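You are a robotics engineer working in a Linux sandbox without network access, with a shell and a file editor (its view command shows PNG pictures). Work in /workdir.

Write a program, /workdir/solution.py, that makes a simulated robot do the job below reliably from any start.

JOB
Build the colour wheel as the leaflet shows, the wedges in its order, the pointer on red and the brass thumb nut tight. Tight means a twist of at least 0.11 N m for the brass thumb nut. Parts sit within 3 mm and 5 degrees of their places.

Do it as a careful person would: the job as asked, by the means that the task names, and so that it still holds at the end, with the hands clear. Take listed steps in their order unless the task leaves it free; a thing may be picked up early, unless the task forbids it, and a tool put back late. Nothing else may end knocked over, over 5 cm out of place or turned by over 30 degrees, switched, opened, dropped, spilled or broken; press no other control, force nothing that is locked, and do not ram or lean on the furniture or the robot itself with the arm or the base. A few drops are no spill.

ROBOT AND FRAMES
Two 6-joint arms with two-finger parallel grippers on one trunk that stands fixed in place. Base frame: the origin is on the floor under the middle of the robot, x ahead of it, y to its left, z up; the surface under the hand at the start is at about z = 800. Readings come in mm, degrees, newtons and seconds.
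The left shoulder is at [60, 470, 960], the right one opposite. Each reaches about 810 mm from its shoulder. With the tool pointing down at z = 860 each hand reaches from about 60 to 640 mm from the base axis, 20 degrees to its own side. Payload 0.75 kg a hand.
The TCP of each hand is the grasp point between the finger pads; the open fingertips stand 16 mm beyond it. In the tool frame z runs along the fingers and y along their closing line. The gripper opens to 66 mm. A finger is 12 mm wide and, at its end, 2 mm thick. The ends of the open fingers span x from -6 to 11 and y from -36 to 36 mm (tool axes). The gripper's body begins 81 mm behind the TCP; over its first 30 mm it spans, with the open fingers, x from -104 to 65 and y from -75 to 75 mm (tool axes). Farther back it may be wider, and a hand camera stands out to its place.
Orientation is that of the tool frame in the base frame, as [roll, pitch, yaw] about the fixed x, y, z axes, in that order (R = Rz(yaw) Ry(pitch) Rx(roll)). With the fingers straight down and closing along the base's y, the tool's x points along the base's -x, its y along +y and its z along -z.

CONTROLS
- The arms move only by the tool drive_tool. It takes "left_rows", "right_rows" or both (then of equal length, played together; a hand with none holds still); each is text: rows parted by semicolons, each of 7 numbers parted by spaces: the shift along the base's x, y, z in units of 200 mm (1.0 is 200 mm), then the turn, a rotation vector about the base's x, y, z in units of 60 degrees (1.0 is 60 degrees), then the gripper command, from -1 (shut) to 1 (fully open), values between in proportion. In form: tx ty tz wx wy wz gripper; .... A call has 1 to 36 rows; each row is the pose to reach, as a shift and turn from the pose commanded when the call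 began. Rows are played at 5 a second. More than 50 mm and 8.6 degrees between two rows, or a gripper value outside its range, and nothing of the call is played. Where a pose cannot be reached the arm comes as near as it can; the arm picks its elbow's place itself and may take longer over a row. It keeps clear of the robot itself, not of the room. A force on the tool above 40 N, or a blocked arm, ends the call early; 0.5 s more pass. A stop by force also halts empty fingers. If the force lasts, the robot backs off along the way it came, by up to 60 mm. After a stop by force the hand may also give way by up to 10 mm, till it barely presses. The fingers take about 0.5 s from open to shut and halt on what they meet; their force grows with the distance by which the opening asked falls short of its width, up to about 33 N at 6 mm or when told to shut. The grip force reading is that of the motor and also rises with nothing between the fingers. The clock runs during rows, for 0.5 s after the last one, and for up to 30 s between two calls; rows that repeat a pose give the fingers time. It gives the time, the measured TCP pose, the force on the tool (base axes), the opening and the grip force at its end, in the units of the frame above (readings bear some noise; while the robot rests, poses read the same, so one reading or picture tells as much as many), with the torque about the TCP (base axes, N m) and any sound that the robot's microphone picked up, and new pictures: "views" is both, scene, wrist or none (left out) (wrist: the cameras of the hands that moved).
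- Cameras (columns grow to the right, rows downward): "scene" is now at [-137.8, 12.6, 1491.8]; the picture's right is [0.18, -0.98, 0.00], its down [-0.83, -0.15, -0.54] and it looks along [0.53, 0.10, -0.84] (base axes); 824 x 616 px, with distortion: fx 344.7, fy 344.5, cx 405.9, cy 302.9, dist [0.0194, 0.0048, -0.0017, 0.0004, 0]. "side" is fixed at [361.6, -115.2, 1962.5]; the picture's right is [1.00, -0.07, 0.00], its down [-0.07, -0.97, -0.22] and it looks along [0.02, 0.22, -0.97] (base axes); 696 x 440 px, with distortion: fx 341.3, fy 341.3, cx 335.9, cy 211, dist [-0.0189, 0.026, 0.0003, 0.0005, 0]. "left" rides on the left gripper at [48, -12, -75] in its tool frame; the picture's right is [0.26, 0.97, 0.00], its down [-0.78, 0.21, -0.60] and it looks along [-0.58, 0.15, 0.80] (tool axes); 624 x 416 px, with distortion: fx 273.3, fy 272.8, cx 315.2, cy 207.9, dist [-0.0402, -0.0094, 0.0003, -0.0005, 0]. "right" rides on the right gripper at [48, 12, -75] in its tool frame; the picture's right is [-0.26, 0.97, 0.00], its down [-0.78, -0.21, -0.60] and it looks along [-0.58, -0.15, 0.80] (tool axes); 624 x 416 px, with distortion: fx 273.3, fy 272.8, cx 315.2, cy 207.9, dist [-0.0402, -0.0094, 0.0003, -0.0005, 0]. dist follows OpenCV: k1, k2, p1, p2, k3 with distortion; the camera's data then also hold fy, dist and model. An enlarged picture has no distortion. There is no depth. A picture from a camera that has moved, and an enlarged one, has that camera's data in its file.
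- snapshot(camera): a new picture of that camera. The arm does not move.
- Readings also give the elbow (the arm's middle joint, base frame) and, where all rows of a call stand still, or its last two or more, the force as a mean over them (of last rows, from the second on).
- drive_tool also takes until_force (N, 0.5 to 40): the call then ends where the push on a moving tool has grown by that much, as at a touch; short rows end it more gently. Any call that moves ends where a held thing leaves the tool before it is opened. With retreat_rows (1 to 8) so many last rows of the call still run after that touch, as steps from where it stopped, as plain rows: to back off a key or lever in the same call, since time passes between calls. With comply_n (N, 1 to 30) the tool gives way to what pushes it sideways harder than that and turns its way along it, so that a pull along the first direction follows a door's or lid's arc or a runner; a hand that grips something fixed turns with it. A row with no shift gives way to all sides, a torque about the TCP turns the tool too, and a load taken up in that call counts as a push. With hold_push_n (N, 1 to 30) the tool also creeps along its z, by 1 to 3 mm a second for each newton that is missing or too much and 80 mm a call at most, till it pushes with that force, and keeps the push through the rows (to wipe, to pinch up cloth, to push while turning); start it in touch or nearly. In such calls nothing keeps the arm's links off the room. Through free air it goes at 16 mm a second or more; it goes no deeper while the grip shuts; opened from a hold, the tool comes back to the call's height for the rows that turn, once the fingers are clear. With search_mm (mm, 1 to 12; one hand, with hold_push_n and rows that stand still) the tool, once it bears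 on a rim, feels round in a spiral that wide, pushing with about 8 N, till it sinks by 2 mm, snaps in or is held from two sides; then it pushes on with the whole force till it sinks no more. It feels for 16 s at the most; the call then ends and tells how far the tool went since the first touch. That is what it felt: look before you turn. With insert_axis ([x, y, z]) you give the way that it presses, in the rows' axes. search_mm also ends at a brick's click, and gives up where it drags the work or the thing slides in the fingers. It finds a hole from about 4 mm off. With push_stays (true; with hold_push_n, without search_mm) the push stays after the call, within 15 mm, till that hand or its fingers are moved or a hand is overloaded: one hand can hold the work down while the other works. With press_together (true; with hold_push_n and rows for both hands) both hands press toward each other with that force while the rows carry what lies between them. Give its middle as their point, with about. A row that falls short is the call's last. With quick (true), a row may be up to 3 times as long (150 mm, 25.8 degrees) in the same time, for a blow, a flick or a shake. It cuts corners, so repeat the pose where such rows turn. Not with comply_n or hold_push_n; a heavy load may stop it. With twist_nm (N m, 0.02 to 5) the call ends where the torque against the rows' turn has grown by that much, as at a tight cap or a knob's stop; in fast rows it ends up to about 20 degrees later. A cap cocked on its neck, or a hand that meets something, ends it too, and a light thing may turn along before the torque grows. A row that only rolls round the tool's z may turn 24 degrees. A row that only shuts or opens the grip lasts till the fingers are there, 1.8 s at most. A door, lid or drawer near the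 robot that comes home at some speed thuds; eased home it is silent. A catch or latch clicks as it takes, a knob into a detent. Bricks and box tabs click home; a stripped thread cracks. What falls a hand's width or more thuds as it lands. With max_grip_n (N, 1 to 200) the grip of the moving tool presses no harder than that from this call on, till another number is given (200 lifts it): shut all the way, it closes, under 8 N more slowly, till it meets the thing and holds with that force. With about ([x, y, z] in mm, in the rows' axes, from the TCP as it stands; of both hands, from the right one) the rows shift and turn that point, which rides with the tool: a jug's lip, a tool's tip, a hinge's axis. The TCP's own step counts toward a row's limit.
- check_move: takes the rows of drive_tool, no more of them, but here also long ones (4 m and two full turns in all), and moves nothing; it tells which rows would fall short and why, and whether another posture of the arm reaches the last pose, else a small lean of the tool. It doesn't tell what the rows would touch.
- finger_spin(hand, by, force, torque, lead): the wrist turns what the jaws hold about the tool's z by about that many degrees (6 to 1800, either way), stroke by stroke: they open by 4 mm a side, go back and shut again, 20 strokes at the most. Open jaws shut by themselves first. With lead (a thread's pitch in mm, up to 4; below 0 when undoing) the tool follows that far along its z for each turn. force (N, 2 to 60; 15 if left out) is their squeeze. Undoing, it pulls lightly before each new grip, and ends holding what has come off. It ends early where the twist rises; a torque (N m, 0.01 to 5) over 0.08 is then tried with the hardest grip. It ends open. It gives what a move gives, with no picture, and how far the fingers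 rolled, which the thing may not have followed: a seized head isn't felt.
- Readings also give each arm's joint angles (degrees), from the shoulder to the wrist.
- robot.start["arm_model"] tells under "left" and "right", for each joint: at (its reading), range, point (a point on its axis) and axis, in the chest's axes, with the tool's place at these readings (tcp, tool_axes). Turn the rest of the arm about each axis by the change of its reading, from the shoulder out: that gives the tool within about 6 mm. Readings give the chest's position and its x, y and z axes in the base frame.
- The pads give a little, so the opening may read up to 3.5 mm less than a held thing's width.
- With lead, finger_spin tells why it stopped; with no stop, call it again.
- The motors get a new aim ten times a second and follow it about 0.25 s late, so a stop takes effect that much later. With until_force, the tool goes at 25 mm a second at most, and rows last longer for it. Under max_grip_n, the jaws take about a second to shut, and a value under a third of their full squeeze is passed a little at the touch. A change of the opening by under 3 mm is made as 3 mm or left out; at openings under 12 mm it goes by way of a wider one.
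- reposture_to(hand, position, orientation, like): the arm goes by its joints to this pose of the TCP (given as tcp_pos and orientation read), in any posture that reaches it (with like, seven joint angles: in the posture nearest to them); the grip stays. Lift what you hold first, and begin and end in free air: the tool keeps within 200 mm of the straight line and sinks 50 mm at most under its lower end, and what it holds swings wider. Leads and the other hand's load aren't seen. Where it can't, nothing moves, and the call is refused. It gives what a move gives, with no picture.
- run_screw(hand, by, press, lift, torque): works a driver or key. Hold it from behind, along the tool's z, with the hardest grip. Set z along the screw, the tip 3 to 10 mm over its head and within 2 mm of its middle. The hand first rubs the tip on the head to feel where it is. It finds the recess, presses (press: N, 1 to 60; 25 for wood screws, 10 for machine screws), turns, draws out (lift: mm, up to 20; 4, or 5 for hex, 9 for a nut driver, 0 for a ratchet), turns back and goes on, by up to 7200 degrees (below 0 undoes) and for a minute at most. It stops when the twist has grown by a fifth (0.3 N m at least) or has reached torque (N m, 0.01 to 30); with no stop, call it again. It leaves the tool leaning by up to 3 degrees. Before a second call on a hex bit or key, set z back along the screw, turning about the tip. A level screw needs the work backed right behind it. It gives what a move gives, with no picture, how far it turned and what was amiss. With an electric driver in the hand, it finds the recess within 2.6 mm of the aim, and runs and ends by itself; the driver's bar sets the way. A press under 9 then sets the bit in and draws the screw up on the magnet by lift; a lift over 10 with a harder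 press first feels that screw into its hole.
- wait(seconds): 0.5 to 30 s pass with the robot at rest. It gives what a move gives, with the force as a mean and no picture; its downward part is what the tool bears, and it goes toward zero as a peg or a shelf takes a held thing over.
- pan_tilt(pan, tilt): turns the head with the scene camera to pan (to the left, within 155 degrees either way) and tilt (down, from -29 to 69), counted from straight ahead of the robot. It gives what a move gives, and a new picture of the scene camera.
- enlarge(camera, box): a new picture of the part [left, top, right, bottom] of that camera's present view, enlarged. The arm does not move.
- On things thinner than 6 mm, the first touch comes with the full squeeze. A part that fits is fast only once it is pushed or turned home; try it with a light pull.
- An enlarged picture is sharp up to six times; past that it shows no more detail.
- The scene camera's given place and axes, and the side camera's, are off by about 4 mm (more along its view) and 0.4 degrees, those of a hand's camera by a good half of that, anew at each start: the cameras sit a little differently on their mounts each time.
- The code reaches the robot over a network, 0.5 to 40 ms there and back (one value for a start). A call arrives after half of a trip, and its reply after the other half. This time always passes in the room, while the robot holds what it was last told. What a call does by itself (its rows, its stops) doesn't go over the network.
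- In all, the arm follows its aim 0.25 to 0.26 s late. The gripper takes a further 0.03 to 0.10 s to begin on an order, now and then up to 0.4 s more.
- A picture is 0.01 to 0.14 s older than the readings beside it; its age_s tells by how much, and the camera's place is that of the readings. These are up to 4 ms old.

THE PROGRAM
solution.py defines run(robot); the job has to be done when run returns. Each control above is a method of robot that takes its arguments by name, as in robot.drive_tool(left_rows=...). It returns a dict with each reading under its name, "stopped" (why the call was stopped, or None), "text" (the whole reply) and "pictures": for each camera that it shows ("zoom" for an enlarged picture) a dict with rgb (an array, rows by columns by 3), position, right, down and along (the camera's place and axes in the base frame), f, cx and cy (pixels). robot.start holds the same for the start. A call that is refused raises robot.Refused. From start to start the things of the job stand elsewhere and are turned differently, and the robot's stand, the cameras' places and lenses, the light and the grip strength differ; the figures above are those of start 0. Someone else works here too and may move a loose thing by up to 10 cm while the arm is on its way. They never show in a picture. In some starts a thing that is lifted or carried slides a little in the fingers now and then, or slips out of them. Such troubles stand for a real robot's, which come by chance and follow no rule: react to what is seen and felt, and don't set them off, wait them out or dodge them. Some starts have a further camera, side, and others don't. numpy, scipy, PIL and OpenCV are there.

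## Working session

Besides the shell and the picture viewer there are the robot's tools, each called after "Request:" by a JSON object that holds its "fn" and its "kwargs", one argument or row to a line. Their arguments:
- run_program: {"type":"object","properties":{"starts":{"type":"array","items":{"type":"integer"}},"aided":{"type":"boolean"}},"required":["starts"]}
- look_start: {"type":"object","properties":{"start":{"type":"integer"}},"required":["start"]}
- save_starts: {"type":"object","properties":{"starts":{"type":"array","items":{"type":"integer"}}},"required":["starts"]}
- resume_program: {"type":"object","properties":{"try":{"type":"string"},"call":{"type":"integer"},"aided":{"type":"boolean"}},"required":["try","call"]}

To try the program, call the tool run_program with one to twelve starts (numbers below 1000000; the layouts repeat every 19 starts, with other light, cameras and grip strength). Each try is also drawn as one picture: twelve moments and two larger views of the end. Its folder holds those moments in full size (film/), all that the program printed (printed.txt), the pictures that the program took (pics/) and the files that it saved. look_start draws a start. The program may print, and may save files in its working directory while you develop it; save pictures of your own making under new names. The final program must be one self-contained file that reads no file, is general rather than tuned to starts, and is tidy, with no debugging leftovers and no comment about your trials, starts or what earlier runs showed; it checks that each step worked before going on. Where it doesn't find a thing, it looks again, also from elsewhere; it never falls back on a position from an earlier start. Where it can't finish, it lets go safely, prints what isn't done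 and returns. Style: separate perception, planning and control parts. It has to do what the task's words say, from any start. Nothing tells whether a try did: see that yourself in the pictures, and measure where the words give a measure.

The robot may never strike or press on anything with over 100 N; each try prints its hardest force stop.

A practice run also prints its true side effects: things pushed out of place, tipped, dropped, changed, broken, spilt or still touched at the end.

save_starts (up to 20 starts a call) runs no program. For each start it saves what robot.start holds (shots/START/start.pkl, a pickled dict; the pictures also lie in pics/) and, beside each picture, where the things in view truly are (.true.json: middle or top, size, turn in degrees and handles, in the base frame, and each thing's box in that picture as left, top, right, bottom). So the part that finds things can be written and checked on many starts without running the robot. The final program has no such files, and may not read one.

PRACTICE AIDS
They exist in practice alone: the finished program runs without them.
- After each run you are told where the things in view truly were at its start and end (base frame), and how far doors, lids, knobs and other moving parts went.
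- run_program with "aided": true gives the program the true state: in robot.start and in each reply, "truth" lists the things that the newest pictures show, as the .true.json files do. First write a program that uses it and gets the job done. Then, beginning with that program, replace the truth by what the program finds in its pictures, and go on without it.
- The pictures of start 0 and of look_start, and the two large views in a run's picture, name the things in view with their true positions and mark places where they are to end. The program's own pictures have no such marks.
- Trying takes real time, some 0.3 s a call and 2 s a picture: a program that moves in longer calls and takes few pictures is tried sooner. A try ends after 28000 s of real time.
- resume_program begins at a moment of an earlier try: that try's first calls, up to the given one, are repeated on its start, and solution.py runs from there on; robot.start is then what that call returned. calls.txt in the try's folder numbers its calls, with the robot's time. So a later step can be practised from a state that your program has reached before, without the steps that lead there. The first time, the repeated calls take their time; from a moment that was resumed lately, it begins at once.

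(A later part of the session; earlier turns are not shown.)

```bash
cd /workdir/dev; cat p_plan.py
```

```text
# =============================================================================
# Planning: grasps, places and routes
# =============================================================================

class Scene:
    """Where things are believed to be."""

    def __init__(self):
        self.parts = kit()
        self.tray = self.board = None

    def pose_of(self, part):
        return part.pose if part.on_tray is None else self.tray @ part.on_tray

    def obstacles(self, but=None):
        return [(TRAY, self.tray)] + [(part.solid, self.pose_of(part)) for part in self.parts
                                      if part is not but and self.pose_of(part) is not None]

    def level_at(self, point):
        """Height of what a loose thing at that place would lie on."""
        solids = [(BOARD.hulls[0], self.board), (TRAY.hulls[0], self.tray)]
        solids += [(part.solid.hulls[0], self.pose_of(part)) for part in self.parts
                   if part.on_tray is not None]
        return max([TABLE_Z] + [apply(pose, hull.corners)[:, 2].max() for hull, pose in solids
                                if hull.distance(apply(inverse(pose), [*point[:2], pose[2, 3]])) < 0])

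    def off_board(self, points):
        """How far the points lie beside the board (below zero over it)."""
        return (np.abs(apply(inverse(self.board), points)[..., :2]) - BOARD_SIZE[:2] / 2).max(axis=-1)

    def wheel(self, covers=()):
        """The tray with all that has been put on it."""
        return Model([(None, TRAY, np.eye(4))] + [(part.name, part.solid, part.on_tray)
                     for part in self.parts if part.on_tray is not None], covers)


def clearance(tool, gap, obstacles):
    """About how far the gripper stays from the obstacles."""
    fingers, least = finger_poses(tool, gap), np.inf
    corners = np.vstack([apply(finger, FINGER.corners) for finger in fingers])
    for solid, pose in obstacles:
        distance = np.linalg.norm(pose[:2, 3] - tool[:2, 3]) - solid.radius
        if distance < 220:
            least = min(least, BODY.distance(apply(inverse(tool) @ pose, solid.corners)).min() - 4)
        if distance < 90:
            least = min(least, solid.distance(apply(inverse(pose), corners)).min(),
                        *(FINGER.distance(apply(inverse(finger) @ pose, solid.probes)).min()
                          for finger in fingers))
    return min(least, apply(tool, BODY.corners)[:, 2].min() - BOARD_Z - 10)


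def lowest_finger(tool, gap):
    return min(FINGER.lowest(finger) for finger in finger_poses(tool, gap))


class Grasp:
    """A way to hold a part: the tool's pose in the part's frame."""

    def __init__(self, tool, width, cost=0.0):
        self.tool, self.width, self.cost = tool, width, cost


def grip_lines(solid):
    """Where a part can be pinched: middle, direction, width, deepest fingertip and cost."""
    if solid is WEDGE:
        return [((0, 0, 4.5), heading(a), WEDGE_LENGTH, -1.5, 0.0) for a in (0, 180)] + [
            ((0, 0, 0), side * UP, WEDGE_HEIGHT, -np.inf, 2.0) for side in (1, -1)]
    if solid is POINTER:
        pinches = ((-23.5, 0, 18.0, 0.0), (0, 0, 30.0, 0.2), (0, 25, 30.0, 0.7),
                   (0, -25, 30.0, 0.7), (27, 0, 15.0, 1.5))
        return [((x, 0, 1.5), heading(a + aslant), width, -3.5, cost + 0.3 * (a > 0))
                for x, aslant, width, cost in pinches for a in (90, -90)]
    if solid is HUB:
        return [((0, 0, 4), heading(90), 2 * HUB_RADIUS, -3.0, 0.0)]
    return [((0, 0, -1.5), heading(90), 2 * NUT_RADIUS, -7.5, 0.0)]


def grasps_of(solid):
    """Each grip line, with the tool leant around it in steps."""
    grasps = []
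    for middle, closing, width, deepest, cost in grip_lines(solid):
        along = -UP if abs(closing[2]) < 0.5 else heading(0)
        upright_tool = make_pose(np.column_stack([np.cross(closing, along), closing, along]), middle)
        for lean in np.arange(-180.0, 180.0, 5.0):
            pad_x = 2.5 if solid is NUT else PAD_X
            tool = upright_tool @ turn([0, lean, 0]) @ shift(-pad_x, 0, 6.0 - TIP_Z)
            tool[2, 3] += max(deepest - lowest_finger(tool, width), 0.0)
            grasps.append(Grasp(tool, width, cost))
    return grasps


GRASPS = {solid: grasps_of(solid) for solid in (WEDGE, HUB, POINTER, NUT)}
RIGHTS_ITSELF = {WEDGE: 45.0, HUB: 35.0, POINTER: 35.0, NUT: 60.0}
YAWS = np.array([turn_z(yaw) for yaw in range(0, 360, 15)])
ENTRY_PLAY = 4.0
REGRASP_COST = 2.0


def wedge_entry(tilt, outward=0.0, raised_by=0.0):
    """A wedge relative to its seat, with its wide end tilted up about the narrow one."""
    edge = np.array([-WEDGE_LENGTH / 2, 0, -WEDGE_HEIGHT / 2])
    return shift(outward, 0, raised_by) @ turn_about(edge, [0, -tilt, 0])


def entries(part):
    """Poses, relative to its seat, in which a part can be put in, and their costs."""
    if part.solid is WEDGE:
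        tilts, costs = (8, 4, 13, 18), (0.0, 0.8, 0.8, 3.0)
        return np.array([wedge_entry(tilt, ENTRY_PLAY) for tilt in tilts]), np.array(costs)
    poses = YAWS if part.round else np.eye(4)[None]
    return poses, np.zeros(len(poses))


def clockwise_room(possible):
    """From each of the YAWS, how far one can turn clockwise through the possible ones."""
    runs = np.cumprod([np.roll(possible, steps) for steps in range(14)], axis=0).sum(axis=0)
    return np.maximum(runs - 1, 0) * 360.0 / len(YAWS)


class Step:
    """One carry: which arm takes the part how, and where it puts it."""

    def __init__(self, cost=np.inf, **fields):
        self.cost = cost
        self.arm = self.grasp = self.take = self.gap = self.entry = self.sweep = self.spot = None
        self.__dict__.update(fields)

    def then(self, cost, **fields):
        return Step(**{**self.__dict__, **fields, "cost": self.cost + cost})


def cheapest(steps):
    return min(steps, key=lambda step: step.cost, default=Step())


def by_cost(costs, count):
    """Indices of the lowest finite costs, in rising order."""
    order = np.argsort(costs, axis=None)[:count]
    return [np.unravel_index(i, costs.shape) for i in order if np.isfinite(costs.flat[i])]


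class Planner:
    """Chooses how to get one part from where it is to its seat."""

    def __init__(self, scene, arms, part):
        self.scene, self.arms, self.part = scene, arms, part
        self.obstacles = scene.obstacles(but=part)
        self._seatings = {}

    def picking(self, arm, grasp, pose):
        """The best way for that arm to get that grasp on the part at that pose."""
        skews = np.array([0, 7, -7, 14, -14])
        pad = [0, 0, TIP_Z - 6]
        spins = YAWS if self.part.round else np.eye(4)[None]
        tools = pose @ spins[:, None] @ grasp.tool @ np.array([turn_about(pad, [s, 0, 0]) for s in skews])
        if lean_of(tools).min() > 52:
            return Step()
        costs = arm.kin.strain(tools) + (skews / 7) ** 2 + grasp.cost + self.repetition(tools)
        floor, best = self.part.solid.lowest(pose) + 1.2, Step()
        for index in by_cost(costs, 30):
            for play, penalty in ((18, 0.0), (12, 0.4), (7, 1.5)):
                if costs[index] + penalty >= best.cost:
                    break
                gap = min(grasp.width + play, FULL_GAP)
                lift = max(floor - lowest_finger(tools[index], gap), 0.0)
                take = shift(lift * UP) @ tools[index]
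                room = clearance(take, gap, self.obstacles)
                if lift < 5 and room > -2:
                    cost = (costs[index] + penalty + (lift / 2.5) ** 2 + 4 * ramp(room, 4, -2) ** 2
                            + self.stubbing(take, gap, pose))
                    best = cheapest([best, Step(cost, arm=arm, grasp=grasp, take=take, gap=gap)])
        return best

    def repetition(self, tools):
        """A cost for closing the fingers as in an earlier take that came to nothing."""
        return sum(3.0 * ramp(np.abs(tools[..., :3, 1] @ take[:3, 1]), 0.93, 0.99)
                   * ramp(np.linalg.norm(tools[..., :3, 3] - take[:3, 3], axis=-1), 30, 15)
                   for take in self.part.takes)

    def stubbing(self, tool, gap, pose):
        """A cost for fingertips that may meet the board's edge, or whatever lies beside it."""
        level, off = self.part.solid.lowest(pose), self.scene.off_board(pose[:3, 3])
        if off > 0 or (off > -40 and tilt_of(pose) > 4):
            level = np.clip(BOARD_Z, level + 2, level + BOARD_SIZE[2])
        tips = np.vstack([apply(finger, FINGER_TIP) for finger in finger_poses(tool, gap)])
        off, height = self.scene.off_board(tips), tips[:, 2] - level
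        return 4.0 * max((ramp(off, 8, -2) * ramp(height, 0.5, -4)).max(),
                         (ramp(off, 12, 35) * ramp(height, 8, -6)).max())

    def seating(self, arm, grasp):
        """The best way to put the part on its seat with that grasp."""
        if (arm, grasp) not in self._seatings:
            poses, costs = entries(self.part)
            tools = self.scene.tray @ self.part.seat @ poses @ grasp.tool
            costs = costs + arm.kin.strain(tools)
            sweeps = np.zeros(len(costs))
            if self.part.solid is NUT:
                sweeps = clockwise_room(np.isfinite(costs))
                costs = costs * 0.3 + (lean_of(tools) / 20) ** 2 + 6 * ramp(sweeps, 150, 0) ** 2
            clear = (Step(costs[index], entry=poses[index], sweep=sweeps[index])
                     for index in by_cost(costs, 12)
                     if clearance(tools[index], grasp.width + 8, self.obstacles) > 0.5)
            self._seatings[arm, grasp] = next(clear, Step())
        return self._seatings[arm, grasp]

    def spots(self):
        """Level poses on the free stretches of the board, by place and by yaw."""
        solid, spots = self.part.solid, []
        size = 25.0 if solid is POINTER else solid.radius
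        for x, y in itertools.product(np.arange(-80, 81, 20), np.arange(-360, 361, 20)):
            place = apply(self.scene.board, [x, y, BOARD_SIZE[2] / 2 - solid.lowest(np.eye(4))])
            if all(other.distance(apply(inverse(pose), [[*place[:2], pose[2, 3]]]))[0] > 0.7 * size + 6
                   for other, pose in self.obstacles):
                spots.append(shift(place) @ YAWS)
        return np.array(spots)

    def onward(self, spots):
        """For each spot, the cost of taking the part from there to its seat, and by what grasp."""
        costs, ways = np.full(spots.shape[:2], np.inf), np.empty(spots.shape[:2], object)
        for arm, grasp in itertools.product(self.arms, GRASPS[self.part.solid]):
            if lean_of(grasp.tool) < 46 and np.isfinite(self.seating(arm, grasp).cost):
                cost = arm.kin.strain(spots @ grasp.tool) + grasp.cost + self.seating(arm, grasp).cost
                if self.part.round:
                    cost[:] = cost.min(axis=1, keepdims=True)
                ways[cost < costs] = Step(arm=arm, grasp=grasp)
                costs = np.minimum(costs, cost)
        return costs, ways

    def releases(self, grasp):
        """Attitudes in which to let go of the part on the board, and their costs."""
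        lean, limit = lean_of(grasp.tool), RIGHTS_ITSELF[self.part.solid]
        for tilt in (0, 15, 30, 45, 60, 90, 120):
            if 0 <= lean - tilt < 50:
                attitude = turn(tilt * unit(np.cross(grasp.tool[:3, 2], -UP)))
                rise = self.part.solid.lowest(np.eye(4)) - self.part.solid.lowest(attitude)
                yield shift(rise * UP) @ attitude, (tilt / 25) ** 2 + 8.0 * (tilt > limit)

    def by_the_board(self, holds, ceiling):
        """The best way to set the part down, to be taken again by a better grasp."""
        spots = self.spots()
        if not len(spots):
            return Step()
        onward, ways = self.onward(spots)
        onward = np.minimum(onward, 30.0) + REGRASP_COST * (1 + self.part.set_downs)
        options = []
        for hold in sorted(holds, key=lambda hold: hold.cost)[:40]:
            for release, cost in self.releases(hold.grasp):
                if hold.cost + cost + onward.min() < ceiling:
                    costs = cost + onward + hold.arm.kin.strain(spots @ (release @ hold.grasp.tool))
                    options += [(hold.then(costs[index], spot=spots[index] @ release), index)
                                for index in by_cost(costs, 60)]
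        best = Step(ceiling)
        for step, index in sorted(options, key=lambda option: option[0].cost)[:400]:
            if step.cost >= best.cost:
                break
            if self.has_room(step.spot, step.grasp):
                way = ways[index]
                crowded = way and not self.part.round and not self.has_room(spots[index], way.grasp)
                best = cheapest([best, step.then(6.0 if crowded else 0.0)])
        return best if best.arm else Step()

    def has_room(self, pose, grasp):
        points = apply(pose, self.part.solid.probes)
        return (all(solid.distance(apply(inverse(other), points)).min() > 8
                    for solid, other in self.obstacles)
                and clearance(pose @ grasp.tool, grasp.width + 16, self.obstacles) > 5)

    def finish(self, holds):
        """Straight to the seat if that is easy, else by way of the board."""
        seatings = [self.seating(hold.arm, hold.grasp) for hold in holds]
        direct = cheapest(hold.then(seating.cost, entry=seating.entry, sweep=seating.sweep)
                          for hold, seating in zip(holds, seatings))
        if direct.cost < REGRASP_COST + 1.0:
            return direct
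        return cheapest([direct, self.by_the_board(holds, direct.cost)])

    def free_spot(self, arm):
        """A place on the board that is near the tool and well away from everything."""
        places = [apply(self.scene.board, [x, y, 0]) for x in range(-40, 61, 20) for y in range(-360, 361, 20)]

        def cost(place):
            room = min(np.linalg.norm(pose[:2, 3] - place[:2]) - solid.radius for solid, pose in self.obstacles)
            lean = lean_of(arm.kin.within_reach(shift(place + 40 * UP) @ DOWN))
            return np.linalg.norm(place - arm.tool[:3, 3]) / 10 + lean + 3 * max(60 - room, 0)
        return min(places, key=cost)

    def nudging(self, pose):
        """The best way to shut the fingers around the pointer's tip, when it is at that pose."""
        steps = []
        for arm, yaw, lean in itertools.product(self.arms, (0, 180), range(-40, 41, 5)):
            tool = pose @ shift(44, 0, 0) @ turn_z(yaw) @ DOWN @ turn([0, lean, 0]) @ shift(-PAD_X, 0, 3 - TIP_Z)
            if clearance(tool, 50, self.obstacles) > 2:
                steps.append(Step(float(arm.kin.strain(tool)), arm=arm, take=tool))
        best = cheapest(steps)
        return best if np.isfinite(best.cost) else Step()

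    def from_rest(self):
        holds = [self.picking(arm, grasp, self.part.pose)
                 for arm in self.arms for grasp in GRASPS[self.part.solid]]
        return self.finish([hold for hold in holds if hold.arm])

    def from_hand(self, arm, grasp):
        return self.finish([Step(0.0, arm=arm, grasp=grasp)])


def route(kin, start, goal, load, obstacles):
    """Poses from start to goal that carry the load's points low, but over all in the way."""
    first, last = kin.solve(kin.as_read(np.array([start, goal])))
    count = int(max(np.linalg.norm(goal[:3, 3] - start[:3, 3]) / 8, np.abs(last - first).max() / 3)) + 2
    path = [make_pose(kin.truly(kin.forward(first + share * (last - first)))[:3, :3],
                      start[:3, 3] + share * (goal[:3, 3] - start[:3, 3]))
            for share in np.linspace(0, 1, count)]
    points = np.array([apply(pose, load) for pose in path])
    floor = np.full(points.shape[:2], BOARD_Z + 32.0)
    for solid, pose in obstacles:
        for hull in solid.hulls:
            corners = apply(pose, hull.corners)
            middle = corners[:, :2].mean(axis=0)
            radius = np.linalg.norm(corners[:, :2] - middle, axis=1).max()
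            over = np.linalg.norm(points[..., :2] - middle, axis=-1) < radius + 18
            floor[over] = np.maximum(floor[over], corners[:, 2].max() + 11)
    lifts = np.maximum((floor - points[..., 2]).max(axis=1), 0.0)
    steps = np.arange(count)
    lifts = (lifts[None] - 6.0 * np.abs(steps[:, None] - steps[None])).max(axis=1)
    lifted = [kin.within_reach(shift(lift * UP) @ pose, 8.0) for lift, pose in zip(lifts, path)]
    return lifted + [goal]


def upright_over(kin, point, wrist, spare=14.0):
    """The tool with its origin at a point, as upright as the arm can be there, at that wrist roll."""
    raised_tool = kin.within_reach(shift(point + 16 * UP) @ DOWN, spare)
    tool = make_pose(raised_tool[:3, :3], point)
    return tool @ turn_z(wrist - kin.solve(kin.as_read(tool))[5])
```

```bash
cd /workdir/dev; cat r_job.py
```

```text
# =============================================================================
# Control: going to look
# =============================================================================

class Station:
    """The robot at the bench: moves one arm at a time, and keeps the scene up to date."""

    def __init__(self, robot):
        self.robot = robot
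        self.scene = Scene()
        self.arms = [Arm(robot, "left"), Arm(robot, "right")]
        self.busy = None
        self.load = self.held = None
        self.calibrated = []

    def travel(self, arm, goal):
        if self.busy is not arm:
            self.park()
        self.busy = arm
        points = [apply(finger, FINGER.corners) for finger in finger_poses(np.eye(4), arm.gap)]
        points.append(BODY.corners)
        if self.load:
            points.append(apply(self.held, self.load.solid.corners))
        obstacles = [] if self.scene.tray is None else self.scene.obstacles(but=self.load)
        goal = arm.kin.within_reach(goal, 9.0)
        arm.follow(route(arm.kin, arm.tool, goal, np.vstack(points), obstacles), 30.0)

    def park(self):
        """Take the working arm out of the way of the head and the other arm."""
        if self.busy:
            self.travel(self.busy, shift(260, 520 * self.busy.side, 1090) @ DOWN)
        if not self.load:
            self.busy = None

    def look_from_above(self, arm, point, height):
        toward = bearing(point - arm.kin.shoulder)
        self.travel(arm, shift(point - height / 2 * heading(toward) + height * UP) @ turn_z(toward) @ DOWN)
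        return arm.look()

    # --- with the head ------------------------------------------------------

    def look_ahead(self, pan=0):
        self.park()
        return View(self.robot.pan_tilt(pan=pan, tilt=50)["pictures"]["scene"])

    def zoom(self, head, middle, half_size):
        corners = [middle + np.multiply(half_size, signs) for signs in itertools.product((-1, 1), repeat=3)]
        return View(self.robot.enlarge(camera="scene", box=head.box(corners))["pictures"]["zoom"])

    def tray_guesses(self, head):
        if self.scene.tray is not None:
            yield self.scene.tray
        yield detect_tray(head)
        if self.scene.tray is not None:
            view = self.zoom(head, self.scene.tray[:3, 3], (220, 220, 0))
            yield fit_flat(view, self.scene.wheel(), self.scene.tray, 120, range(-40, 41, 5)).pose

    def find_tray(self):
        """Find the tray with the head; gives the whole view, a close one and the tray's pose in it."""
        for pan in (0, 20, -20):
            head = self.look_ahead(pan)
            for guess in self.tray_guesses(head):
                view = self.zoom(head, guess[:3, 3] + 15 * UP, (115, 115, 15))
                fit = fit_flat(view, self.scene.wheel(), guess, 20, range(-15, 16, 3))
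                LOG("wheel", self, view, fit)
                if fit.support > 0.5:
                    self.note_tray(flattened(fit.pose, BOARD_Z + PLATE))
                    return head, view, fit.pose
        raise Trouble("the base is not to be seen")

    def note_tray(self, tray):
        if self.scene.tray is not None:
            move, rotvec = difference(tray, self.scene.tray)
            if np.linalg.norm(move) > 3.0 or np.linalg.norm(rotvec) > 1.5:
                self.calibrated = []
        self.scene.tray = tray

    def survey(self):
        """Find the tray, the board and the loose parts with the head."""
        scene = self.scene
        head = self.find_tray()[0]
        if scene.board is None:
            scene.board = shift(*scene.tray[:2, 3], BOARD_Z - BOARD_SIZE[2] / 2)
        view = self.zoom(head, scene.board[:3, 3], (150, 450, 0))
        fit = fit_flat(view, Model([(None, BOARD, np.eye(4))], [(TRAY, scene.tray)]), scene.board, 60, (-2, 0, 2))
        LOG("say", "board", fit.pose[:3, 3], yaw_of(fit.pose), fit.support)
        if fit.support > 0.45:
            scene.board = flattened(fit.pose, scene.board[2, 3])
        views = [self.zoom(head, apply(scene.board, [20, 270 * side, 0]), (160, 210, 0)) for side in (1, -1)]
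        for part in scene.parts:
            if part.on_tray is None and part is not self.load:
                merit, fit = max((detect(view, part, scene) for view in views), key=lambda found: found[0])
                LOG("survey", part, merit, fit)
                if merit > 0.6:
                    part.pose = fit.pose

    # --- with a hand --------------------------------------------------------

    def find_camera(self, arm):
        """Find how the hand's camera sits, from its view of the fingers against the bare bench."""
        best = 0.0
        for x, y in ((-40, 540), (0, 470), (-40, 600)):
            self.travel(arm, shift(self.scene.board[0, 3] + x, y * arm.side, 900) @ DOWN)
            mount, score = find_mount([arm.look()], arm.given_mount, arm.gap)
            LOG("say", "mount", score, (mount - arm.given_mount)[:3, 3])
            if score > best:
                arm.mount, best = mount, score
            if score > 0.42:
                return

    def calibrate(self, arm):
        """Find where the hand truly is, from a view of the whole tray."""
        if arm not in self.calibrated:
            self.see_tray(arm, self.look_from_above(arm, self.scene.tray[:3, 3], 120), windows=(25,))
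            self.calibrated.append(arm)

    def see_tray(self, arm, view, covers=(), windows=(8, 20)):
        covers = list(covers) + ([(self.load.solid, arm.tool @ self.held)] if self.load else [])
        for window in windows:
            fit = track_tray(view, self.scene, covers, window)
            LOG("tray", self, arm, view, fit, covers)
            if fit.support > 0.48 and fit.count >= 25:
                arm.kin.calibrate(arm.read, self.scene.tray @ inverse(fit.pose) @ arm.tool)
                return arm.place(view)
        self.calibrated = []
        raise Trouble("the base is not where it was")

    def see_part(self, arm, part, window):
        """Look at a loose part; gives how it differs from what was believed, or None."""
        view = arm.look(part.pose[:3, 3] if part.solid is NUT else None, window + 18)
        merit, fit = track_part(view, part, part.pose, window)
        LOG("part", arm, view, part, merit, fit)
        if merit < 0.5:
            return None
        moved = same_way_round(part, fit.pose, part.pose) @ inverse(part.pose)
        part.pose = moved @ part.pose
        return moved

    def see_neighbours(self, arm, part, offset):
        """Look at the loose parts around one; those out of sight are taken to be off as it was."""
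        near = [other for other in self.scene.parts if other is not part and other.on_tray is None
                and other.pose is not None and np.linalg.norm((other.pose - part.pose)[:3, 3]) < 115]
        view = arm.look() if near else None
        for other in near:
            merit, fit = track_part(view, other, shift(offset) @ other.pose, 14.0)
            LOG("say", "  neighbour", other.name, round(merit, 2), (fit.pose - other.pose)[:3, 3], offset)
            other.pose = fit.pose if merit > 0.62 else shift(offset) @ other.pose

    def see_load(self, arm, view=None, search=False):
        if view is None or self.load.solid is NUT:
            view = arm.look((arm.tool @ self.held)[:3, 3] if self.load.solid is NUT else None, 24)
        merit, fit = track_held(view, self.load, arm.tool, self.held, search)
        LOG("held", self, arm, view, merit, fit)
        if merit > 0.35:
            self.held = fit.pose
        return merit > 0.35

    def lookouts(self, near):
        """Pictures in which a missing part may show: from nearby, from the head, from all over."""
        if self.busy and np.linalg.norm(self.busy.tool[:2, 3] - near[:2]) < 150:
            yield self.busy.look()
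            yield self.look_from_above(self.busy, near, 140)
        middles = [apply(self.scene.board, [30, y, 10]) for y in (-520, -260, 0, 260, 520)]
        middles.sort(key=lambda middle: np.linalg.norm(middle - near))
        head = self.look_ahead()
        for middle in middles:
            yield self.zoom(head, middle, (190, 180, 0))
        for middle in middles:
            arm = min(self.arms, key=lambda arm: np.linalg.norm(arm.kin.shoulder - middle))
            for aside in (-65, 65):
                yield self.look_from_above(arm, middle + [0, aside, 0], 150)

    def sightings(self, part):
        """Poses at which a part may be, the likeliest first."""
        near = (self.scene.board if part.pose is None else part.pose)[:3, 3]
        if part.pose is not None:
            yield part.pose
        for view in self.lookouts(near):
            merit, fit = detect(view, part, self.scene)
            if merit < 0.72:
                merit, fit = max((merit, fit), detect(view, part, self.scene, thorough=True),
                                 key=lambda found: found[0])
            LOG("sighting", view, part, merit, fit)
            if merit > 0.55:
                yield fit.pose


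# =============================================================================
# Control: the job
# =============================================================================

MOST_STEPS = 110
MOST_PICKS = 12
POINTER_PLAY = 2.8
RUNNING_GRIP = 16
STROKE = 310.0
TIGHT_READING = 0.22


class Job(Station):
    """Builds the wheel step by step, choosing each step from what has been seen."""

    def __init__(self, robot):
        super().__init__(robot)
        self.hub, self.pointer, self.nut = self.scene.parts[-3:]
        self.picks = {part.name: 0 for part in self.scene.parts}
        self.ready = self.inspected = self.tight = self.troubled = False

    def next_step(self):
        missing = [part for part in self.scene.parts if part.on_tray is None]
        if self.troubled:
            return self.recover
        if not self.ready:
            return self.get_ready
        if self.load:
            return self.place
        if self.pointer_askew():
            return self.align_pointer
        if missing and (missing[0] is not self.hub or self.inspected):
            return lambda: self.pick(missing[0])
        if not missing and not self.tight:
            return self.tighten
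        return None if self.inspected else self.inspect

    def build(self):
        for _ in range(MOST_STEPS):
            step = self.next_step()
            if step is None or max(self.picks.values()) > MOST_PICKS:
                return
            LOG("step", self, step)
            try:
                step()
            except (Trouble, self.robot.Refused) as trouble:
                print(f"Trying again: {trouble}")
                LOG("trouble", trouble)
                self.troubled = True

    def undone(self):
        jobs = [f"put on the {part.name}" for part in self.scene.parts if part.on_tray is None]
        jobs += ["turn the pointer to red"] * self.pointer_askew()
        jobs += ["tighten the nut"] * (not self.tight)
        return jobs or ["check the wheel"] * (not self.inspected)

    def pointer_askew(self):
        place = self.pointer.on_tray
        return place is not None and bool(abs(yaw_of(place)) > POINTER_PLAY)

    def get_ready(self):
        for arm in self.arms:
            arm.regain_aim()
            self.busy = arm
            self.park()
        self.survey()
        for arm in self.arms:
            self.find_camera(arm)
            self.calibrate(arm)
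        self.ready = True

    def inspect(self):
        """Check with the head that everything on the tray is in its place."""
        _, view, tray = self.find_tray()
        self.inspected = True
        for part in self.scene.parts:
            covered = part is self.hub and self.pointer.on_tray is not None
            if part.on_tray is not None and not covered:
                self.note_place(part, seen_on_tray(view, self.scene, part, tray))
                self.inspected &= part.on_tray is not None

    def note_place(self, part, place):
        if place is None:
            part.pose = self.scene.pose_of(part)
        part.on_tray = place

    # --- when something has gone wrong --------------------------------------

    def get_clear(self):
        """Lift the working hand off whatever it touches, with its load if it still has that."""
        arm = self.busy
        if self.load and arm.gap < 3.0:
            self.load.pose, self.load = arm.tool @ self.held, None
            print("A part has slipped from the fingers.")
        if not self.load and arm.grip < 0 and arm.gap > 3.0:
            arm.set_gap(arm.gap + 10)
        arm.rise(35)
        if not arm.aim_known:
            arm.regain_aim()
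        if not self.load:
            arm.set_gap(FULL_GAP)

    def recover(self):
        if self.busy:
            self.get_clear()
            if self.load and not self.see_load(self.busy, search=True):
                self.shed()
        if self.ready:
            self.survey()
        self.troubled = self.inspected = False

    def shed(self):
        """Put down what the fingers hold, on the nearest free spot, however it lies in them."""
        arm, part = self.busy, self.load
        spot = Planner(self.scene, self.arms, part).free_spot(arm)
        tool = arm.kin.within_reach(shift(*spot[:2], BOARD_Z + TIP_Z + 14) @ turn_z(yaw_of(arm.tool @ DOWN)) @ DOWN)
        self.travel(arm, shift(45 * UP) @ tool)
        arm.line(tool, 4.0, free=False)
        self.let_go(arm, 20, 45)

    def leave(self):
        """Let go safely and take the hands away."""
        for _ in range(3):
            try:
                if self.busy and self.troubled:
                    self.get_clear()
                if self.load:
                    self.shed()
                return self.park()
            except (Trouble, self.robot.Refused):
                self.troubled = True

    # --- picking ------------------------------------------------------------

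    def close_in(self, part):
        """Bring a hand over the part and look; gives the step that takes it, or None."""
        for _ in range(3):
            step = Planner(self.scene, self.arms, part).from_rest()
            LOG("plan", part, step)
            if step.arm is None:
                return None
            self.travel(step.arm, step.take @ shift(0, 0, -55))
            before = part.pose[:3, 3]
            if self.see_part(step.arm, part, 22.0) is None:
                return None
            self.see_neighbours(step.arm, part, part.pose[:3, 3] - before)
            again = Planner(self.scene, self.arms, part).picking(step.arm, step.grasp, part.pose)
            if again.cost < step.cost + 1.5 and np.linalg.norm(difference(again.take, step.take)[1]) < 35:
                break
        return again if again.arm else None

    def pick(self, part):
        self.picks[part.name] += 1
        for part.pose in self.sightings(part):
            step = self.close_in(part)
            if step:
                return self.grasp(part, step)
        self.picks[part.name] += MOST_PICKS // 3
        raise Trouble(f"the {part.name} is not to be found within reach")

    def grasp(self, part, step):
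        arm = step.arm
        arm.line(arm.kin.within_reach(step.take @ shift(0, 0, -24), 9.0))
        moved = self.see_part(arm, part, 6.0)
        if moved is None:
            raise Trouble(f"the {part.name} is no longer where it was")
        take = shift(apply(moved, step.take[:3, 3]) - step.take[:3, 3]) @ step.take
        if step.gap < FULL_GAP - 3:
            arm.set_gap(step.gap)
        part.takes.append(take)
        arm.line(take, 5.0, free=False)
        if (take - arm.tool)[:3, 3] @ take[:3, 2] < 5.0:
            arm.settle(take, 1.2, 2)
        else:
            arm.bear(0.0)
        LOG("at", arm, take)
        arm.shut()
        LOG("shut", arm, step.grasp.width)
        if abs(arm.gap - step.grasp.width + 1.5) > 5:
            arm.set_gap(step.gap)
            raise Trouble(f"the fingers missed the {part.name}")
        self.load, self.held = part, inverse(step.grasp.tool)
        arm.rise(25)
        if not self.see_load(arm, search=True):
            raise Trouble(f"the {part.name} is not in the fingers as it should be")
        part.takes.clear()

    # --- placing ------------------------------------------------------------

    def place(self):
        arm, part = self.busy, self.load
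        step = Planner(self.scene, self.arms, part).from_hand(arm, Grasp(inverse(self.held), arm.gap))
        LOG("plan", part, step)
        if step.arm is None:
            return self.shed()
        if step.spot is not None:
            return self.set_down(arm, step.spot)
        self.calibrate(arm)
        self.inspected = False
        {WEDGE: self.insert_wedge, NUT: self.start_nut}.get(part.solid, self.stack)(arm, step)

    def let_go(self, arm, play, height):
        arm.set_gap(arm.gap + play)
        self.load.pose, self.load = arm.tool @ self.held, None
        arm.rise(height)
        arm.set_gap(FULL_GAP)

    def set_down(self, arm, spot):
        part, tool = self.load, spot @ inverse(self.held)
        self.travel(arm, shift(24 * UP) @ tool)
        arm.line(shift(-1.0 * UP) @ tool, 5.0, free=False)
        self.let_go(arm, 14, 35)
        part.pose, part.set_downs = levelled(spot), part.set_downs + 1
        part.pose[2, 3] += BOARD_Z - part.solid.lowest(part.pose)

    def tool_for(self, entry):
        """Where the tool is when its load is at that pose relative to its seat."""
        return self.scene.tray @ self.load.seat @ entry @ inverse(self.held)

    def line_up(self, arm, entry, tolerance):
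        """Look at the tray and the load, and bring the load to that pose relative to its seat."""
        view, before = arm.look(), self.held
        if not self.see_load(arm, view) or np.linalg.norm(difference(self.held, before)[1]) > 12:
            raise Trouble(f"the {self.load.name} has slid in the fingers")
        self.see_tray(arm, view)
        goal = self.tool_for(entry)
        if arm.kin.spare_reach(goal) < 3:
            raise Trouble(f"the {self.load.name} is not held so that it reaches its place")
        arm.line(goal, 4.0)
        arm.settle(goal, tolerance)
        LOG("at", arm, goal)

    def press_to(self, arm, entry, speed=3.0):
        """Move the load in touch with the tray; gives how far off it stays, in its seat's axes."""
        goal = self.tool_for(entry)
        arm.line(goal, speed, free=False)
        LOG("at", arm, goal)
        return ((arm.tool - goal) @ self.held)[:3, 3] @ (self.scene.tray @ self.load.seat)[:3, :3]

    def insert_wedge(self, arm, step):
        """Narrow end down into the wide part of the pocket, slide inward, then lay it flat."""
        part, tilt = self.load, tilt_of(step.entry)
        self.travel(arm, self.tool_for(wedge_entry(tilt, ENTRY_PLAY, 32)))
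        self.line_up(arm, wedge_entry(tilt, ENTRY_PLAY, 10), 1.2)
        self.line_up(arm, wedge_entry(tilt, ENTRY_PLAY, 8.5), 1.0)
        flattest = next((angle for angle in np.arange(0.0, tilt)
                         if arm.kin.spare_reach(self.tool_for(wedge_entry(angle))) > 8), tilt)
        for inward in (1.5, 3.5):
            floor = self.press_to(arm, wedge_entry(tilt, ENTRY_PLAY, -0.5))[2] - 0.5
            self.press_to(arm, wedge_entry(tilt, -inward, floor + 0.8), 2.0)
            outward, _, high = self.press_to(arm, wedge_entry(flattest, -inward, -1.0))
            if outward - inward < 1.5 and high < 7.0:
                self.let_go(arm, 9, 35)
                return self.check_seat(arm, part)
            self.press_to(arm, wedge_entry(tilt, ENTRY_PLAY, 6.0))
        raise Trouble(f"the {part.name} wedge did not go into its pocket")

    def lower_over_post(self, arm, entry, ledges):
        """Lower the load past ledges of the post, feeling round where it catches on one."""
        bottom = self.load.solid.lowest(self.load.seat)
        top = POST_TOP - bottom
        self.travel(arm, self.tool_for(shift(0, 0, top + 18) @ entry))
        self.line_up(arm, shift(0, 0, top + 4.5) @ entry, 1.1)
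        self.line_up(arm, shift(0, 0, top + 3.5) @ entry, 0.7)
        for ledge in ledges:
            below = shift(0, 0, ledge - 8.0 - bottom)
            offsets = [np.zeros(3)] + [radius * heading(a) for radius in (1.3, 2.4) for a in range(0, 360, 60)]
            if all(self.press_to(arm, shift(offset) @ below @ entry)[2] > 5.5 for offset in offsets):
                raise Trouble(f"the {self.load.name} caught on the post")

    def stack(self, arm, step):
        part = self.load
        self.lower_over_post(arm, step.entry, (POST_TOP, POST_SHOULDER))
        if self.press_to(arm, step.entry)[2] > 6.0:
            raise Trouble(f"the {part.name} did not go all the way down")
        self.let_go(arm, 9, POST_TOP - part.seat[2, 3] + 20)
        self.check_seat(arm, part)

    def check_seat(self, arm, part):
        view = arm.look()
        self.see_tray(arm, view, [(part.solid, self.scene.tray @ part.seat)])
        part.on_tray = seen_on_tray(view, self.scene, part, self.scene.tray)
        if part.on_tray is None:
            print(f"The {part.name} does not sit in its place.")

    def align_pointer(self):
        """Turn the pointer toward red by shutting the fingers around its tip."""
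        if self.tight:
            self.loosen()
        self.inspected = False
        yaw = yaw_of(self.pointer.on_tray)
        wanted = turn_z(yaw - np.clip(yaw, -24, 24)) @ self.pointer.seat
        step = Planner(self.scene, self.arms, self.pointer).nudging(self.scene.tray @ wanted)
        if step.arm is None:
            raise Trouble("the pointer's tip is out of reach")
        arm = step.arm
        self.calibrate(arm)
        self.travel(arm, step.take @ shift(0, 0, -36))
        self.see_tray(arm, arm.look())
        arm.line(step.take, 4.0)
        arm.settle(step.take, 0.7, weights=(1, 1, 1, 0.4, 0.4, 0.4))
        arm.shut(10)
        arm.set_gap(26)
        arm.rise(40)
        arm.set_gap(FULL_GAP)
        self.pointer.on_tray = wanted
        self.check_seat(arm, self.pointer)

    # --- the nut ------------------------------------------------------------

    def start_nut(self, arm, step):
        """Set the nut on the post and give it its first part of a turn."""
        self.lower_over_post(arm, step.entry, (POST_TOP,))
        down = shift(0, 0, THREAD_LENGTH - 2.0) @ step.entry
        turning = [self.tool_for(down @ turn_z(-angle)) for angle in np.arange(0, step.sweep + 1, 7.5)]
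        self.load, self.nut.on_tray = None, shift(0, 0, THREAD_LENGTH) @ self.nut.seat
        arm.follow(turning, 30.0, free=False)
        self.release_nut(arm)

    def nut_height(self):
        return self.nut.on_tray[2, 3] - self.nut.seat[2, 3]

    def nut_grasp(self, arm, wrist, pad_x):
        middle = self.scene.pose_of(self.nut)[:3, 3]
        return upright_over(arm.kin, middle, wrist) @ shift(-pad_x, 0, 3.8 - TIP_Z)

    def grip_nut(self, wrist, pad_x, force):
        """Take the nut on the post, with the wrist's axis through it; gives the arm."""
        arm = min(self.arms, key=lambda arm: lean_of(self.nut_grasp(arm, 0, 0)) - 3 * (arm is self.busy))
        goal = self.nut_grasp(arm, wrist, pad_x)
        move, _ = difference(goal, arm.tool)
        if np.linalg.norm(move) < 14 and angle_between(goal[:3, 2], arm.tool[:3, 2]) < 6:
            arm.roll_to(wrist)
        else:
            self.calibrate(arm)
            self.travel(arm, shift(26 * UP) @ goal)
            arm.set_gap(38)
        self.see_tray(arm, arm.look())
        view = arm.look(self.scene.pose_of(self.nut)[:3, 3], 24)
        self.note_place(self.nut, seen_on_tray(view, self.scene, self.nut, self.scene.tray))
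        if self.nut.on_tray is None:
            raise Trouble("the nut is not on the post")
        goal = self.nut_grasp(arm, wrist, pad_x)
        arm.line(shift(0.8 * UP) @ goal, 4.0)
        arm.settle(goal, 1.0, 4, weights=(1, 1, 0.9, 0.4, 0.4, 0.05))
        LOG("at", arm, goal)
        arm.shut(force)
        if abs(arm.gap - 2 * NUT_RADIUS + 1) > 3:
            raise Trouble("the fingers missed the nut")
        return arm

    def release_nut(self, arm):
        if arm.aim_known:
            arm.bear(-8.0)
        arm.set_gap(37)
        arm.rise(4.5)
        if not arm.aim_known:
            arm.rise(20)
            arm.regain_aim()

    def tighten(self):
        """Run the nut down stroke by stroke, pressing lightly so that the base stays put."""
        self.inspected = False
        for _ in range(16):
            arm = self.grip_nut(-155, 0.8, RUNNING_GRIP)
            arm.bear(-1.0 - 0.35 * lean_of(arm.tool))
            LOG("nut", arm, "start")
            resists = arm.wind(STROKE, 0.09)
            LOG("nut", arm, "end")
            down = self.nut_height() < 3.5
            if resists and not down:
                arm.roll(-120, 20)
            self.release_nut(arm)
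            if resists and down and self.prove_tight():
                self.tight = True
                arm.rise(30)
                return arm.set_gap(FULL_GAP)
        raise Trouble("the nut does not get tight")

    def prove_tight(self):
        """With the hardest grip, turn on in small steps until the wrist bears the wanted twist."""
        arm = self.grip_nut(-15, 2.5, 200)
        arm.bear(6.0)
        tight = False
        for _ in range(14):
            arm.roll(2.5, 8)
            tight = arm.twist() > TIGHT_READING
            if tight:
                break
        self.release_nut(arm)
        return tight

    def loosen(self):
        arm = self.grip_nut(45, 1.5, 200)
        arm.bear(6.0)
        self.tight = False
        arm.roll(-90, 8)
        self.release_nut(arm)
        arm.rise(30)
        arm.set_gap(FULL_GAP)
```

```bash
cd /workdir/dev; cat q_arm.py k_kin.py; cat t13.py
```

```text
# =============================================================================
# Control: one arm
# =============================================================================

class Trouble(Exception):
    """A step did not go as planned."""


class Arm:
    """Moves one soft arm accurately, and looks through its camera."""

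    LEAST_STEP = np.array([0.03, 0.03, 0.06, 0.10, 0.10, 0.15])
    SCATTER = np.array([0.07, 0.10, 0.15, 0.12, 0.12, 0.12])

    def __init__(self, robot, name):
        self.robot, self.name = robot, name
        self.kin = Kinematics(robot.start["arm_model"][name],
                              np.array(robot.start["chest position"]))
        self.side = np.sign(self.kin.shoulder[1])
        self.note(robot.start)
        self.lens = View(robot.start["pictures"][name])
        self.mount = self.given_mount = inverse(self.read) @ self.lens.pose
        self.grip = 1.0
        self.lag_trim = np.zeros((2, 6))
        self.lose_aim()

    def note(self, reply):
        turned = Rotation.from_euler("xyz", reply[self.name + "_orientation"], degrees=True)
        self.read = make_pose(turned.as_matrix(), reply[self.name + "_tcp_pos"])
        self.gap = reply[self.name + "_finger_gap"]
        self.reply = reply

    @property
    def tool(self):
        return self.kin.truly(self.read)

    def look(self, around=None, radius=0.0):
        """A picture of the hand's camera; enlarged around a point, if one is given."""
        if around is None:
            picture = self.robot.snapshot(camera=self.name)["pictures"][self.name]
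        else:
            points = around + radius * np.vstack([np.eye(3), -np.eye(3)])
            box = self.lens.box(apply(self.lens.pose @ inverse(self.tool @ self.mount), points))
            picture = self.robot.enlarge(camera=self.name, box=box)["pictures"]["zoom"]
        view = View(picture)
        self.read = view.pose @ inverse(self.given_mount)
        self.place(view)
        return view

    def place(self, view):
        """Put a picture just taken where the camera is believed to be."""
        view.pose = self.tool @ self.mount
        view.covers = [(FINGER, pose) for pose in finger_poses(self.tool, self.gap)]

    def lag(self, angles):
        """How far each joint's aim has to be ahead of it, going backward and going forward."""
        _, shoulder, elbow = np.radians(angles[:3])
        reach = self.kin.upper * np.sin(shoulder) + self.kin.fore * np.sin(shoulder + elbow)
        return self.lag_trim + [[-0.13, -0.15 - 0.005 * reach, -0.8, -0.18, -0.22, -0.17],
                                [0.13, 0.4 - 0.0014 * reach, 0.1, 0.18, 0.18, 0.17]]

    def lose_aim(self):
        angles = self.kin.solve(self.read)
        self.aim, self.aim_known = self.kin.forward(angles + self.lag(angles).mean(axis=0)), False

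    def regain_aim(self):
        """Give the motors an absolute aim, since rows only ever count from the last one."""
        self.lose_aim()
        euler = Rotation.from_matrix(self.aim[:3, :3]).as_euler("xyz", degrees=True)
        self.note(self.robot.reposture_to(hand=self.name, position=self.aim[:3, 3].tolist(),
                                          orientation=euler.tolist()))
        self.aim_known = True

    def play(self, aims, turn_limit=8.4, **options):
        """Send aims as rows, in as many calls as they need."""
        rows, last = [], self.aim
        for aim in aims:
            move, rotvec = difference(aim, last)
            count = int(max(np.linalg.norm(move) / 48, np.linalg.norm(rotvec) / turn_limit)) + 1
            rows += [blend(last, aim, (i + 1) / count) for i in range(count)]
            last = aim
        for first in range(0, len(rows), 36):
            batch = rows[first:first + 36]
            text = ";".join(" ".join(f"{v:.6f}" for v in (*move / 200, *rotvec / 60, self.grip))
                            for move, rotvec in (difference(row, self.aim) for row in batch))
            self.note(self.robot.drive_tool(**{self.name + "_rows": text}, **options))
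            self.aim = batch[-1]
            short = [key for key in self.reply if "out of reach" in key]
            if self.reply["stopped"] or short:
                self.aim, self.aim_known = self.read, False
                raise Trouble(f"the {self.name} arm stopped early: {self.reply['stopped'] or short[0]}")

    def steer(self, targets, free=True):
        """Take the joints through these angles, each aimed ahead by its friction and its load."""
        start, aim = self.kin.solve(self.read), self.kin.solve(self.aim)
        at, way, aims, joints = start, np.full(6, -1), [], np.arange(6)
        for angles in targets:
            moves = np.abs(angles - at) > self.LEAST_STEP
            way = np.where(moves, angles > at, way)
            lag = self.lag(angles)[way, joints]
            if not aims:
                aims.append(np.where(moves, aim + 0.85 * (at + lag - aim), aim))
            at, aim = np.where(moves, angles, at), np.where(moves, angles + lag, aim)
            aims.append(aim)
        self.play([self.kin.forward(angles) for angles in aims + [aim]])
        if free and self.aim_known:
            miss = np.clip(at - self.kin.solve(self.read), -0.5, 0.5)
            self.lag_trim[way, joints] += 0.4 * miss * (way >= 0)
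            self.lag_trim = np.clip(self.lag_trim, -6 * self.SCATTER, 6 * self.SCATTER)

    def follow(self, path, speed, free=True):
        """Go along a path of poses at up to so many millimetres a row, easing in and out."""
        path = [self.tool, *path]
        spans = [max(np.linalg.norm(move), 4.5 * np.linalg.norm(rotvec), 1e-6)
                 for move, rotvec in map(difference, path[1:], path)]
        marks, done, poses = np.r_[0, np.cumsum(spans)], 0.0, []
        while done < marks[-1]:
            left = marks[-1] - done
            done = min(done + min(speed, 3.0 + done, 1.2 + 0.55 * left), marks[-1])
            i = min(np.searchsorted(marks, done, side="right"), len(spans)) - 1
            poses.append(blend(path[i], path[i + 1], (done - marks[i]) / spans[i]))
        self.steer(self.kin.solve(self.kin.as_read(np.array(poses))), free)

    def line(self, goal, speed=8.0, free=True):
        self.follow([goal], speed, free)

    def settle(self, goal, tolerance=0.7, tries=5, weights=(1.0, 1.0, 0.45, 0.7, 0.7, 1.1)):
        """Work the tool onto the goal with the fewest joints, since each moves only in jerks."""
        weights = np.array(weights)
        for _ in range(tries):
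            error = weights * np.concatenate(difference(goal, self.tool))
            if np.linalg.norm(error) < 1.3 * tolerance and np.linalg.norm(error[:2]) < tolerance:
                return
            angles = self.kin.solve(self.read)
            slopes = weights[:, None] * np.column_stack([np.concatenate(difference(
                self.kin.truly(self.kin.forward(angles + 0.1 * unit_step)), self.tool)) / 0.1
                for unit_step in np.eye(6)])
            noise = np.square(slopes * self.SCATTER).sum(axis=0)
            choices = []
            for used in np.array(list(itertools.product((0, 1), repeat=6))[1:]):
                step = np.linalg.solve((slopes * used).T @ (slopes * used) + 0.02 * np.eye(6),
                                       (slopes * used).T @ error)
                step *= np.abs(step) > self.LEAST_STEP
                if step.any():
                    choices.append((np.sum((error - slopes @ step) ** 2) + noise @ (step != 0), step))
            if not choices:
                return
            self.steer([angles + min(choices, key=lambda choice: choice[0])[1]])

    def bear(self, push):
        """Without moving, aim the shoulder so many mm beyond where the tool would start to sink."""
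        angles = self.kin.solve(self.read)
        lag = self.lag(angles)
        aim = angles + lag.mean(axis=0)
        reach = np.linalg.norm((self.read[:3, 3] - self.kin.shoulder)[:2])
        aim[1] = angles[1] + lag[1, 1] + np.degrees(push / reach)
        self.play([self.kin.forward(aim)])

    def set_gap(self, gap):
        self.grip = float(np.clip(2 * gap / FULL_GAP - 1, -1, 1))
        self.play([self.aim] * 2)

    def shut(self, force=200):
        self.grip = -1.0
        self.play([self.aim] * 2, max_grip_n=force)

    def rise(self, height):
        self.line(self.kin.within_reach(shift(height * UP) @ self.tool, 9.0))

    def roll(self, angle, step, **options):
        """Turn the wrist alone, so many degrees a row."""
        count = int(abs(angle) / step) + 1
        self.play([self.aim @ turn_z(angle * (i + 1) / count) for i in range(count)], 23.5, **options)

    def roll_to(self, wrist):
        self.roll(wrist - self.kin.solve(self.aim)[5], 23)

    def wind(self, angle, twist):
        """Roll until the twist has grown by so much; tells whether it has."""
        try:
            self.roll(angle, 20, twist_nm=twist)
        except Trouble:
            if "torque" not in str(self.reply["stopped"]):
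                raise
            return True
        return False

    def twist(self):
        """The torque with which the wrist, at rest, presses clockwise."""
        readings = []
        for _ in range(2):
            self.play([self.aim] * 2)
            readings.append(-self.read[:3, 2] @ self.reply[self.name + "_torque"])
        LOG("twist", self, readings)
        return np.mean(readings)


# =============================================================================
# Planning: what an arm can reach
# =============================================================================

DOWN = make_pose(np.diag([-1.0, 1.0, -1.0]))


def lean_of(tools):
    """How far the fingers are from pointing straight down."""
    return np.degrees(np.arccos(np.clip(-tools[..., 2, 2], -1.0, 1.0)))


class Kinematics:
    """One arm: waist, shoulder, elbow, forearm roll, wrist pitch and wrist roll.

    Angles are counted so that zero is the arm stretched straight up. The motors' readings
    miss the tool's true pose by an error that turns with the waist.
    """

    def __init__(self, model, chest):
        real = [i for i, axis in enumerate(model["axis"]) if np.any(axis)]
        points = np.array(model["point"], float)[real] + chest
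        upper = points[2] - points[1]
        self.shoulder = points[1]
        self.upper = np.linalg.norm(upper)
        self.fore = np.linalg.norm(points[4] - points[2])
        self.hand = np.linalg.norm(np.add(model["tcp"], chest) - points[4])
        mirror = np.sign(model["axis"][0][2])
        ahead = heading(mirror * model["at"][0])
        crank = np.degrees(np.arctan2(upper @ ahead, upper[2])) - model["at"][1]
        limits = (np.array(model["range"], float)[real].T * [mirror, 1, 1, mirror, 1, mirror]
                  + [0, crank, -crank, 0, 0, 0])
        self.low, self.high = limits.min(axis=0), limits.max(axis=0)
        self.low[4] = 12.0
        self.turn_error, self.shift_error = np.eye(3), np.zeros(3)

    def forward(self, angles):
        pose = shift(self.shoulder)
        lengths = (0, self.upper, self.fore, 0, self.hand, 0)
        for angle, axis, length in zip(angles, (2, 1, 1, 2, 1, 2), lengths):
            pose = pose @ turn(np.eye(3)[axis] * angle) @ shift(0, 0, length)
        return pose

    def wrist(self, poses):
        return poses[..., :3, 3] - self.hand * poses[..., :3, 2] - self.shoulder

    def solve(self, poses):
        """Joint angles for poses as the motors read them, elbow up."""
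        x, y, z = np.moveaxis(self.wrist(poses), -1, 0)
        cosine = np.clip((x * x + y * y + z * z - self.upper ** 2 - self.fore ** 2)
                         / (2 * self.upper * self.fore), -1, 1)
        waist, elbow = np.arctan2(y, x), np.arccos(cosine)
        shoulder = (np.arctan2(np.hypot(x, y), z)
                    - np.arctan2(self.fore * np.sin(elbow), self.upper + self.fore * cosine))
        pitch = shoulder + elbow
        side = np.stack([-np.sin(waist), np.cos(waist), 0 * waist], axis=-1)
        along = np.stack([np.cos(waist) * np.sin(pitch), np.sin(waist) * np.sin(pitch),
                          np.cos(pitch)], axis=-1)
        r = np.stack([np.cross(side, along), side, along], axis=-2) @ poses[..., :3, :3]
        return np.degrees(np.stack(
            [waist, shoulder, elbow, np.arctan2(r[..., 1, 2], r[..., 0, 2]),
             np.arccos(np.clip(r[..., 2, 2], -1, 1)), np.arctan2(r[..., 2, 1], -r[..., 2, 0])], -1))

    def waist_axes(self, poses):
        ahead = unit((poses[..., :3, 3] - self.shoulder) * [1, 1, 0])
        return np.stack([ahead, np.cross(UP, ahead), UP + 0 * ahead], axis=-1)

    def offset(self, poses, axes, turn_error, shift_error):
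        moved = np.array(poses)
        moved[..., :3, :3] = axes @ turn_error @ np.swapaxes(axes, -1, -2) @ poses[..., :3, :3]
        moved[..., :3, 3] += axes @ shift_error
        return moved

    def as_read(self, poses):
        return self.offset(poses, self.waist_axes(poses), self.turn_error.T, -self.shift_error)

    def truly(self, read):
        pose = read
        for _ in range(3):
            pose = self.offset(read, self.waist_axes(pose), self.turn_error, self.shift_error)
        return pose

    def calibrate(self, read, pose):
        """Take it that the tool is at this pose when the motors read so."""
        axes = self.waist_axes(pose)
        self.turn_error = axes.T @ pose[:3, :3] @ read[:3, :3].T @ axes
        self.shift_error = axes.T @ (pose[:3, 3] - read[:3, 3])

    def spare_reach(self, poses):
        return self.upper + self.fore - np.linalg.norm(self.wrist(self.as_read(poses)), axis=-1)

    def strain(self, poses):
        """A cost for working at these poses: infinite where the arm cannot."""
        spare, lean = self.spare_reach(poses), lean_of(poses)
        angles = self.solve(self.as_read(poses))
        room = np.minimum(angles - self.low, self.high - angles).min(axis=-1)
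        cost = (lean / 30) ** 2 + 1.5 * ramp(spare, 35, 10) ** 2 + ramp(room, 25, 6) ** 2
        return np.where((spare > 10) & (room > 6) & (lean < 52), cost, np.inf)

    def within_reach(self, pose, spare=12.0):
        """The pose, leant back toward the shoulder as far as the arm needs."""
        axis = self.waist_axes(pose)[:, 1]
        for lean in np.arange(0.0, 60.0, 0.5):
            leant = turn_about(pose[:3, 3], -lean * axis) @ pose
            if self.spare_reach(leant) >= spare:
                break
        return leant
exec(open('/workdir/dev/lib.py').read())
class A:
    def __init__(s,n,st): s.name=n; s.kin=Kinematics(st['arm_model'][n],np.array(st['chest position']))
def scene_of(i):
    st=pickle.load(open(f'/workdir/shots/{i}/start.pkl','rb')); TR={}
    for f in glob.glob(f'/workdir/shots/{i}/pics/*.true.json'): TR.update({t['name']:t for t in json.load(open(f))['things']})
    sc=Scene(); b=TR['colour wheel base']; sc.tray=shift(*b['centre'][:2],824)@turn_z(b['yaw']+90); sc.board=shift(0,0,-19.5)@sc.tray
    for p in sc.parts:
        t=TR.get(tname(p))
        if t is None: print('missing',p.name); p.pose=shift(sc.tray[0,3],300*(1 if p.name in('nut','hub','orange','yellow','teal','purple') else -1),820); continue
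        yaw=t['yaw']+(90 if p.name=='pointer' else 0); c=np.array(t['centre'],float); d=c-sc.tray[:3,3]
        out=heading(0) if d[0]>80 else heading(90*np.sign(d[1])); R=turn(t['tilt']*np.cross(UP,out))@turn_z(yaw)
        p.pose=shift(c)@R@shift(-np.array({'pointer':[16,0,0],'nut':[0,0,-3]}.get(p.name,[0,0,0])))
    return sc,[A(n,st) for n in ('left','right')]
if __name__=='__main__':
  for i in map(int,sys.argv[1:]):
    sc,arms=scene_of(i); out=[]; t0=time.time()
    for p in sc.parts:
        txt=p.name[:3]+':'
        for k in range(4):
            s=Planner(sc,arms,p).from_rest()
            if s.arm is None: txt+='FAIL'; break
            txt+='%s%.0f'%(s.arm.name[0],lean_of(s.take))
            if s.spot is None: txt+='>%.0f(%.1f)'%(lean_of(p.seat@s.entry@s.grasp.tool),s.cost)+(' sw%.0f'%s.sweep if s.sweep else ''); break
            txt+='>%.0f*%s'%(lean_of(s.spot@s.grasp.tool),'t%.0f '%tilt_of(s.spot) if tilt_of(s.spot)>1 else '')
            p.pose=levelled(s.spot); p.pose[2,3]+=BOARD_Z-p.solid.lowest(p.pose)
        p.on_tray=p.seat; out.append(txt)
    print(i,sc.tray[:2,3],*out,'%.0fs'%(time.time()-t0),flush=True)
```

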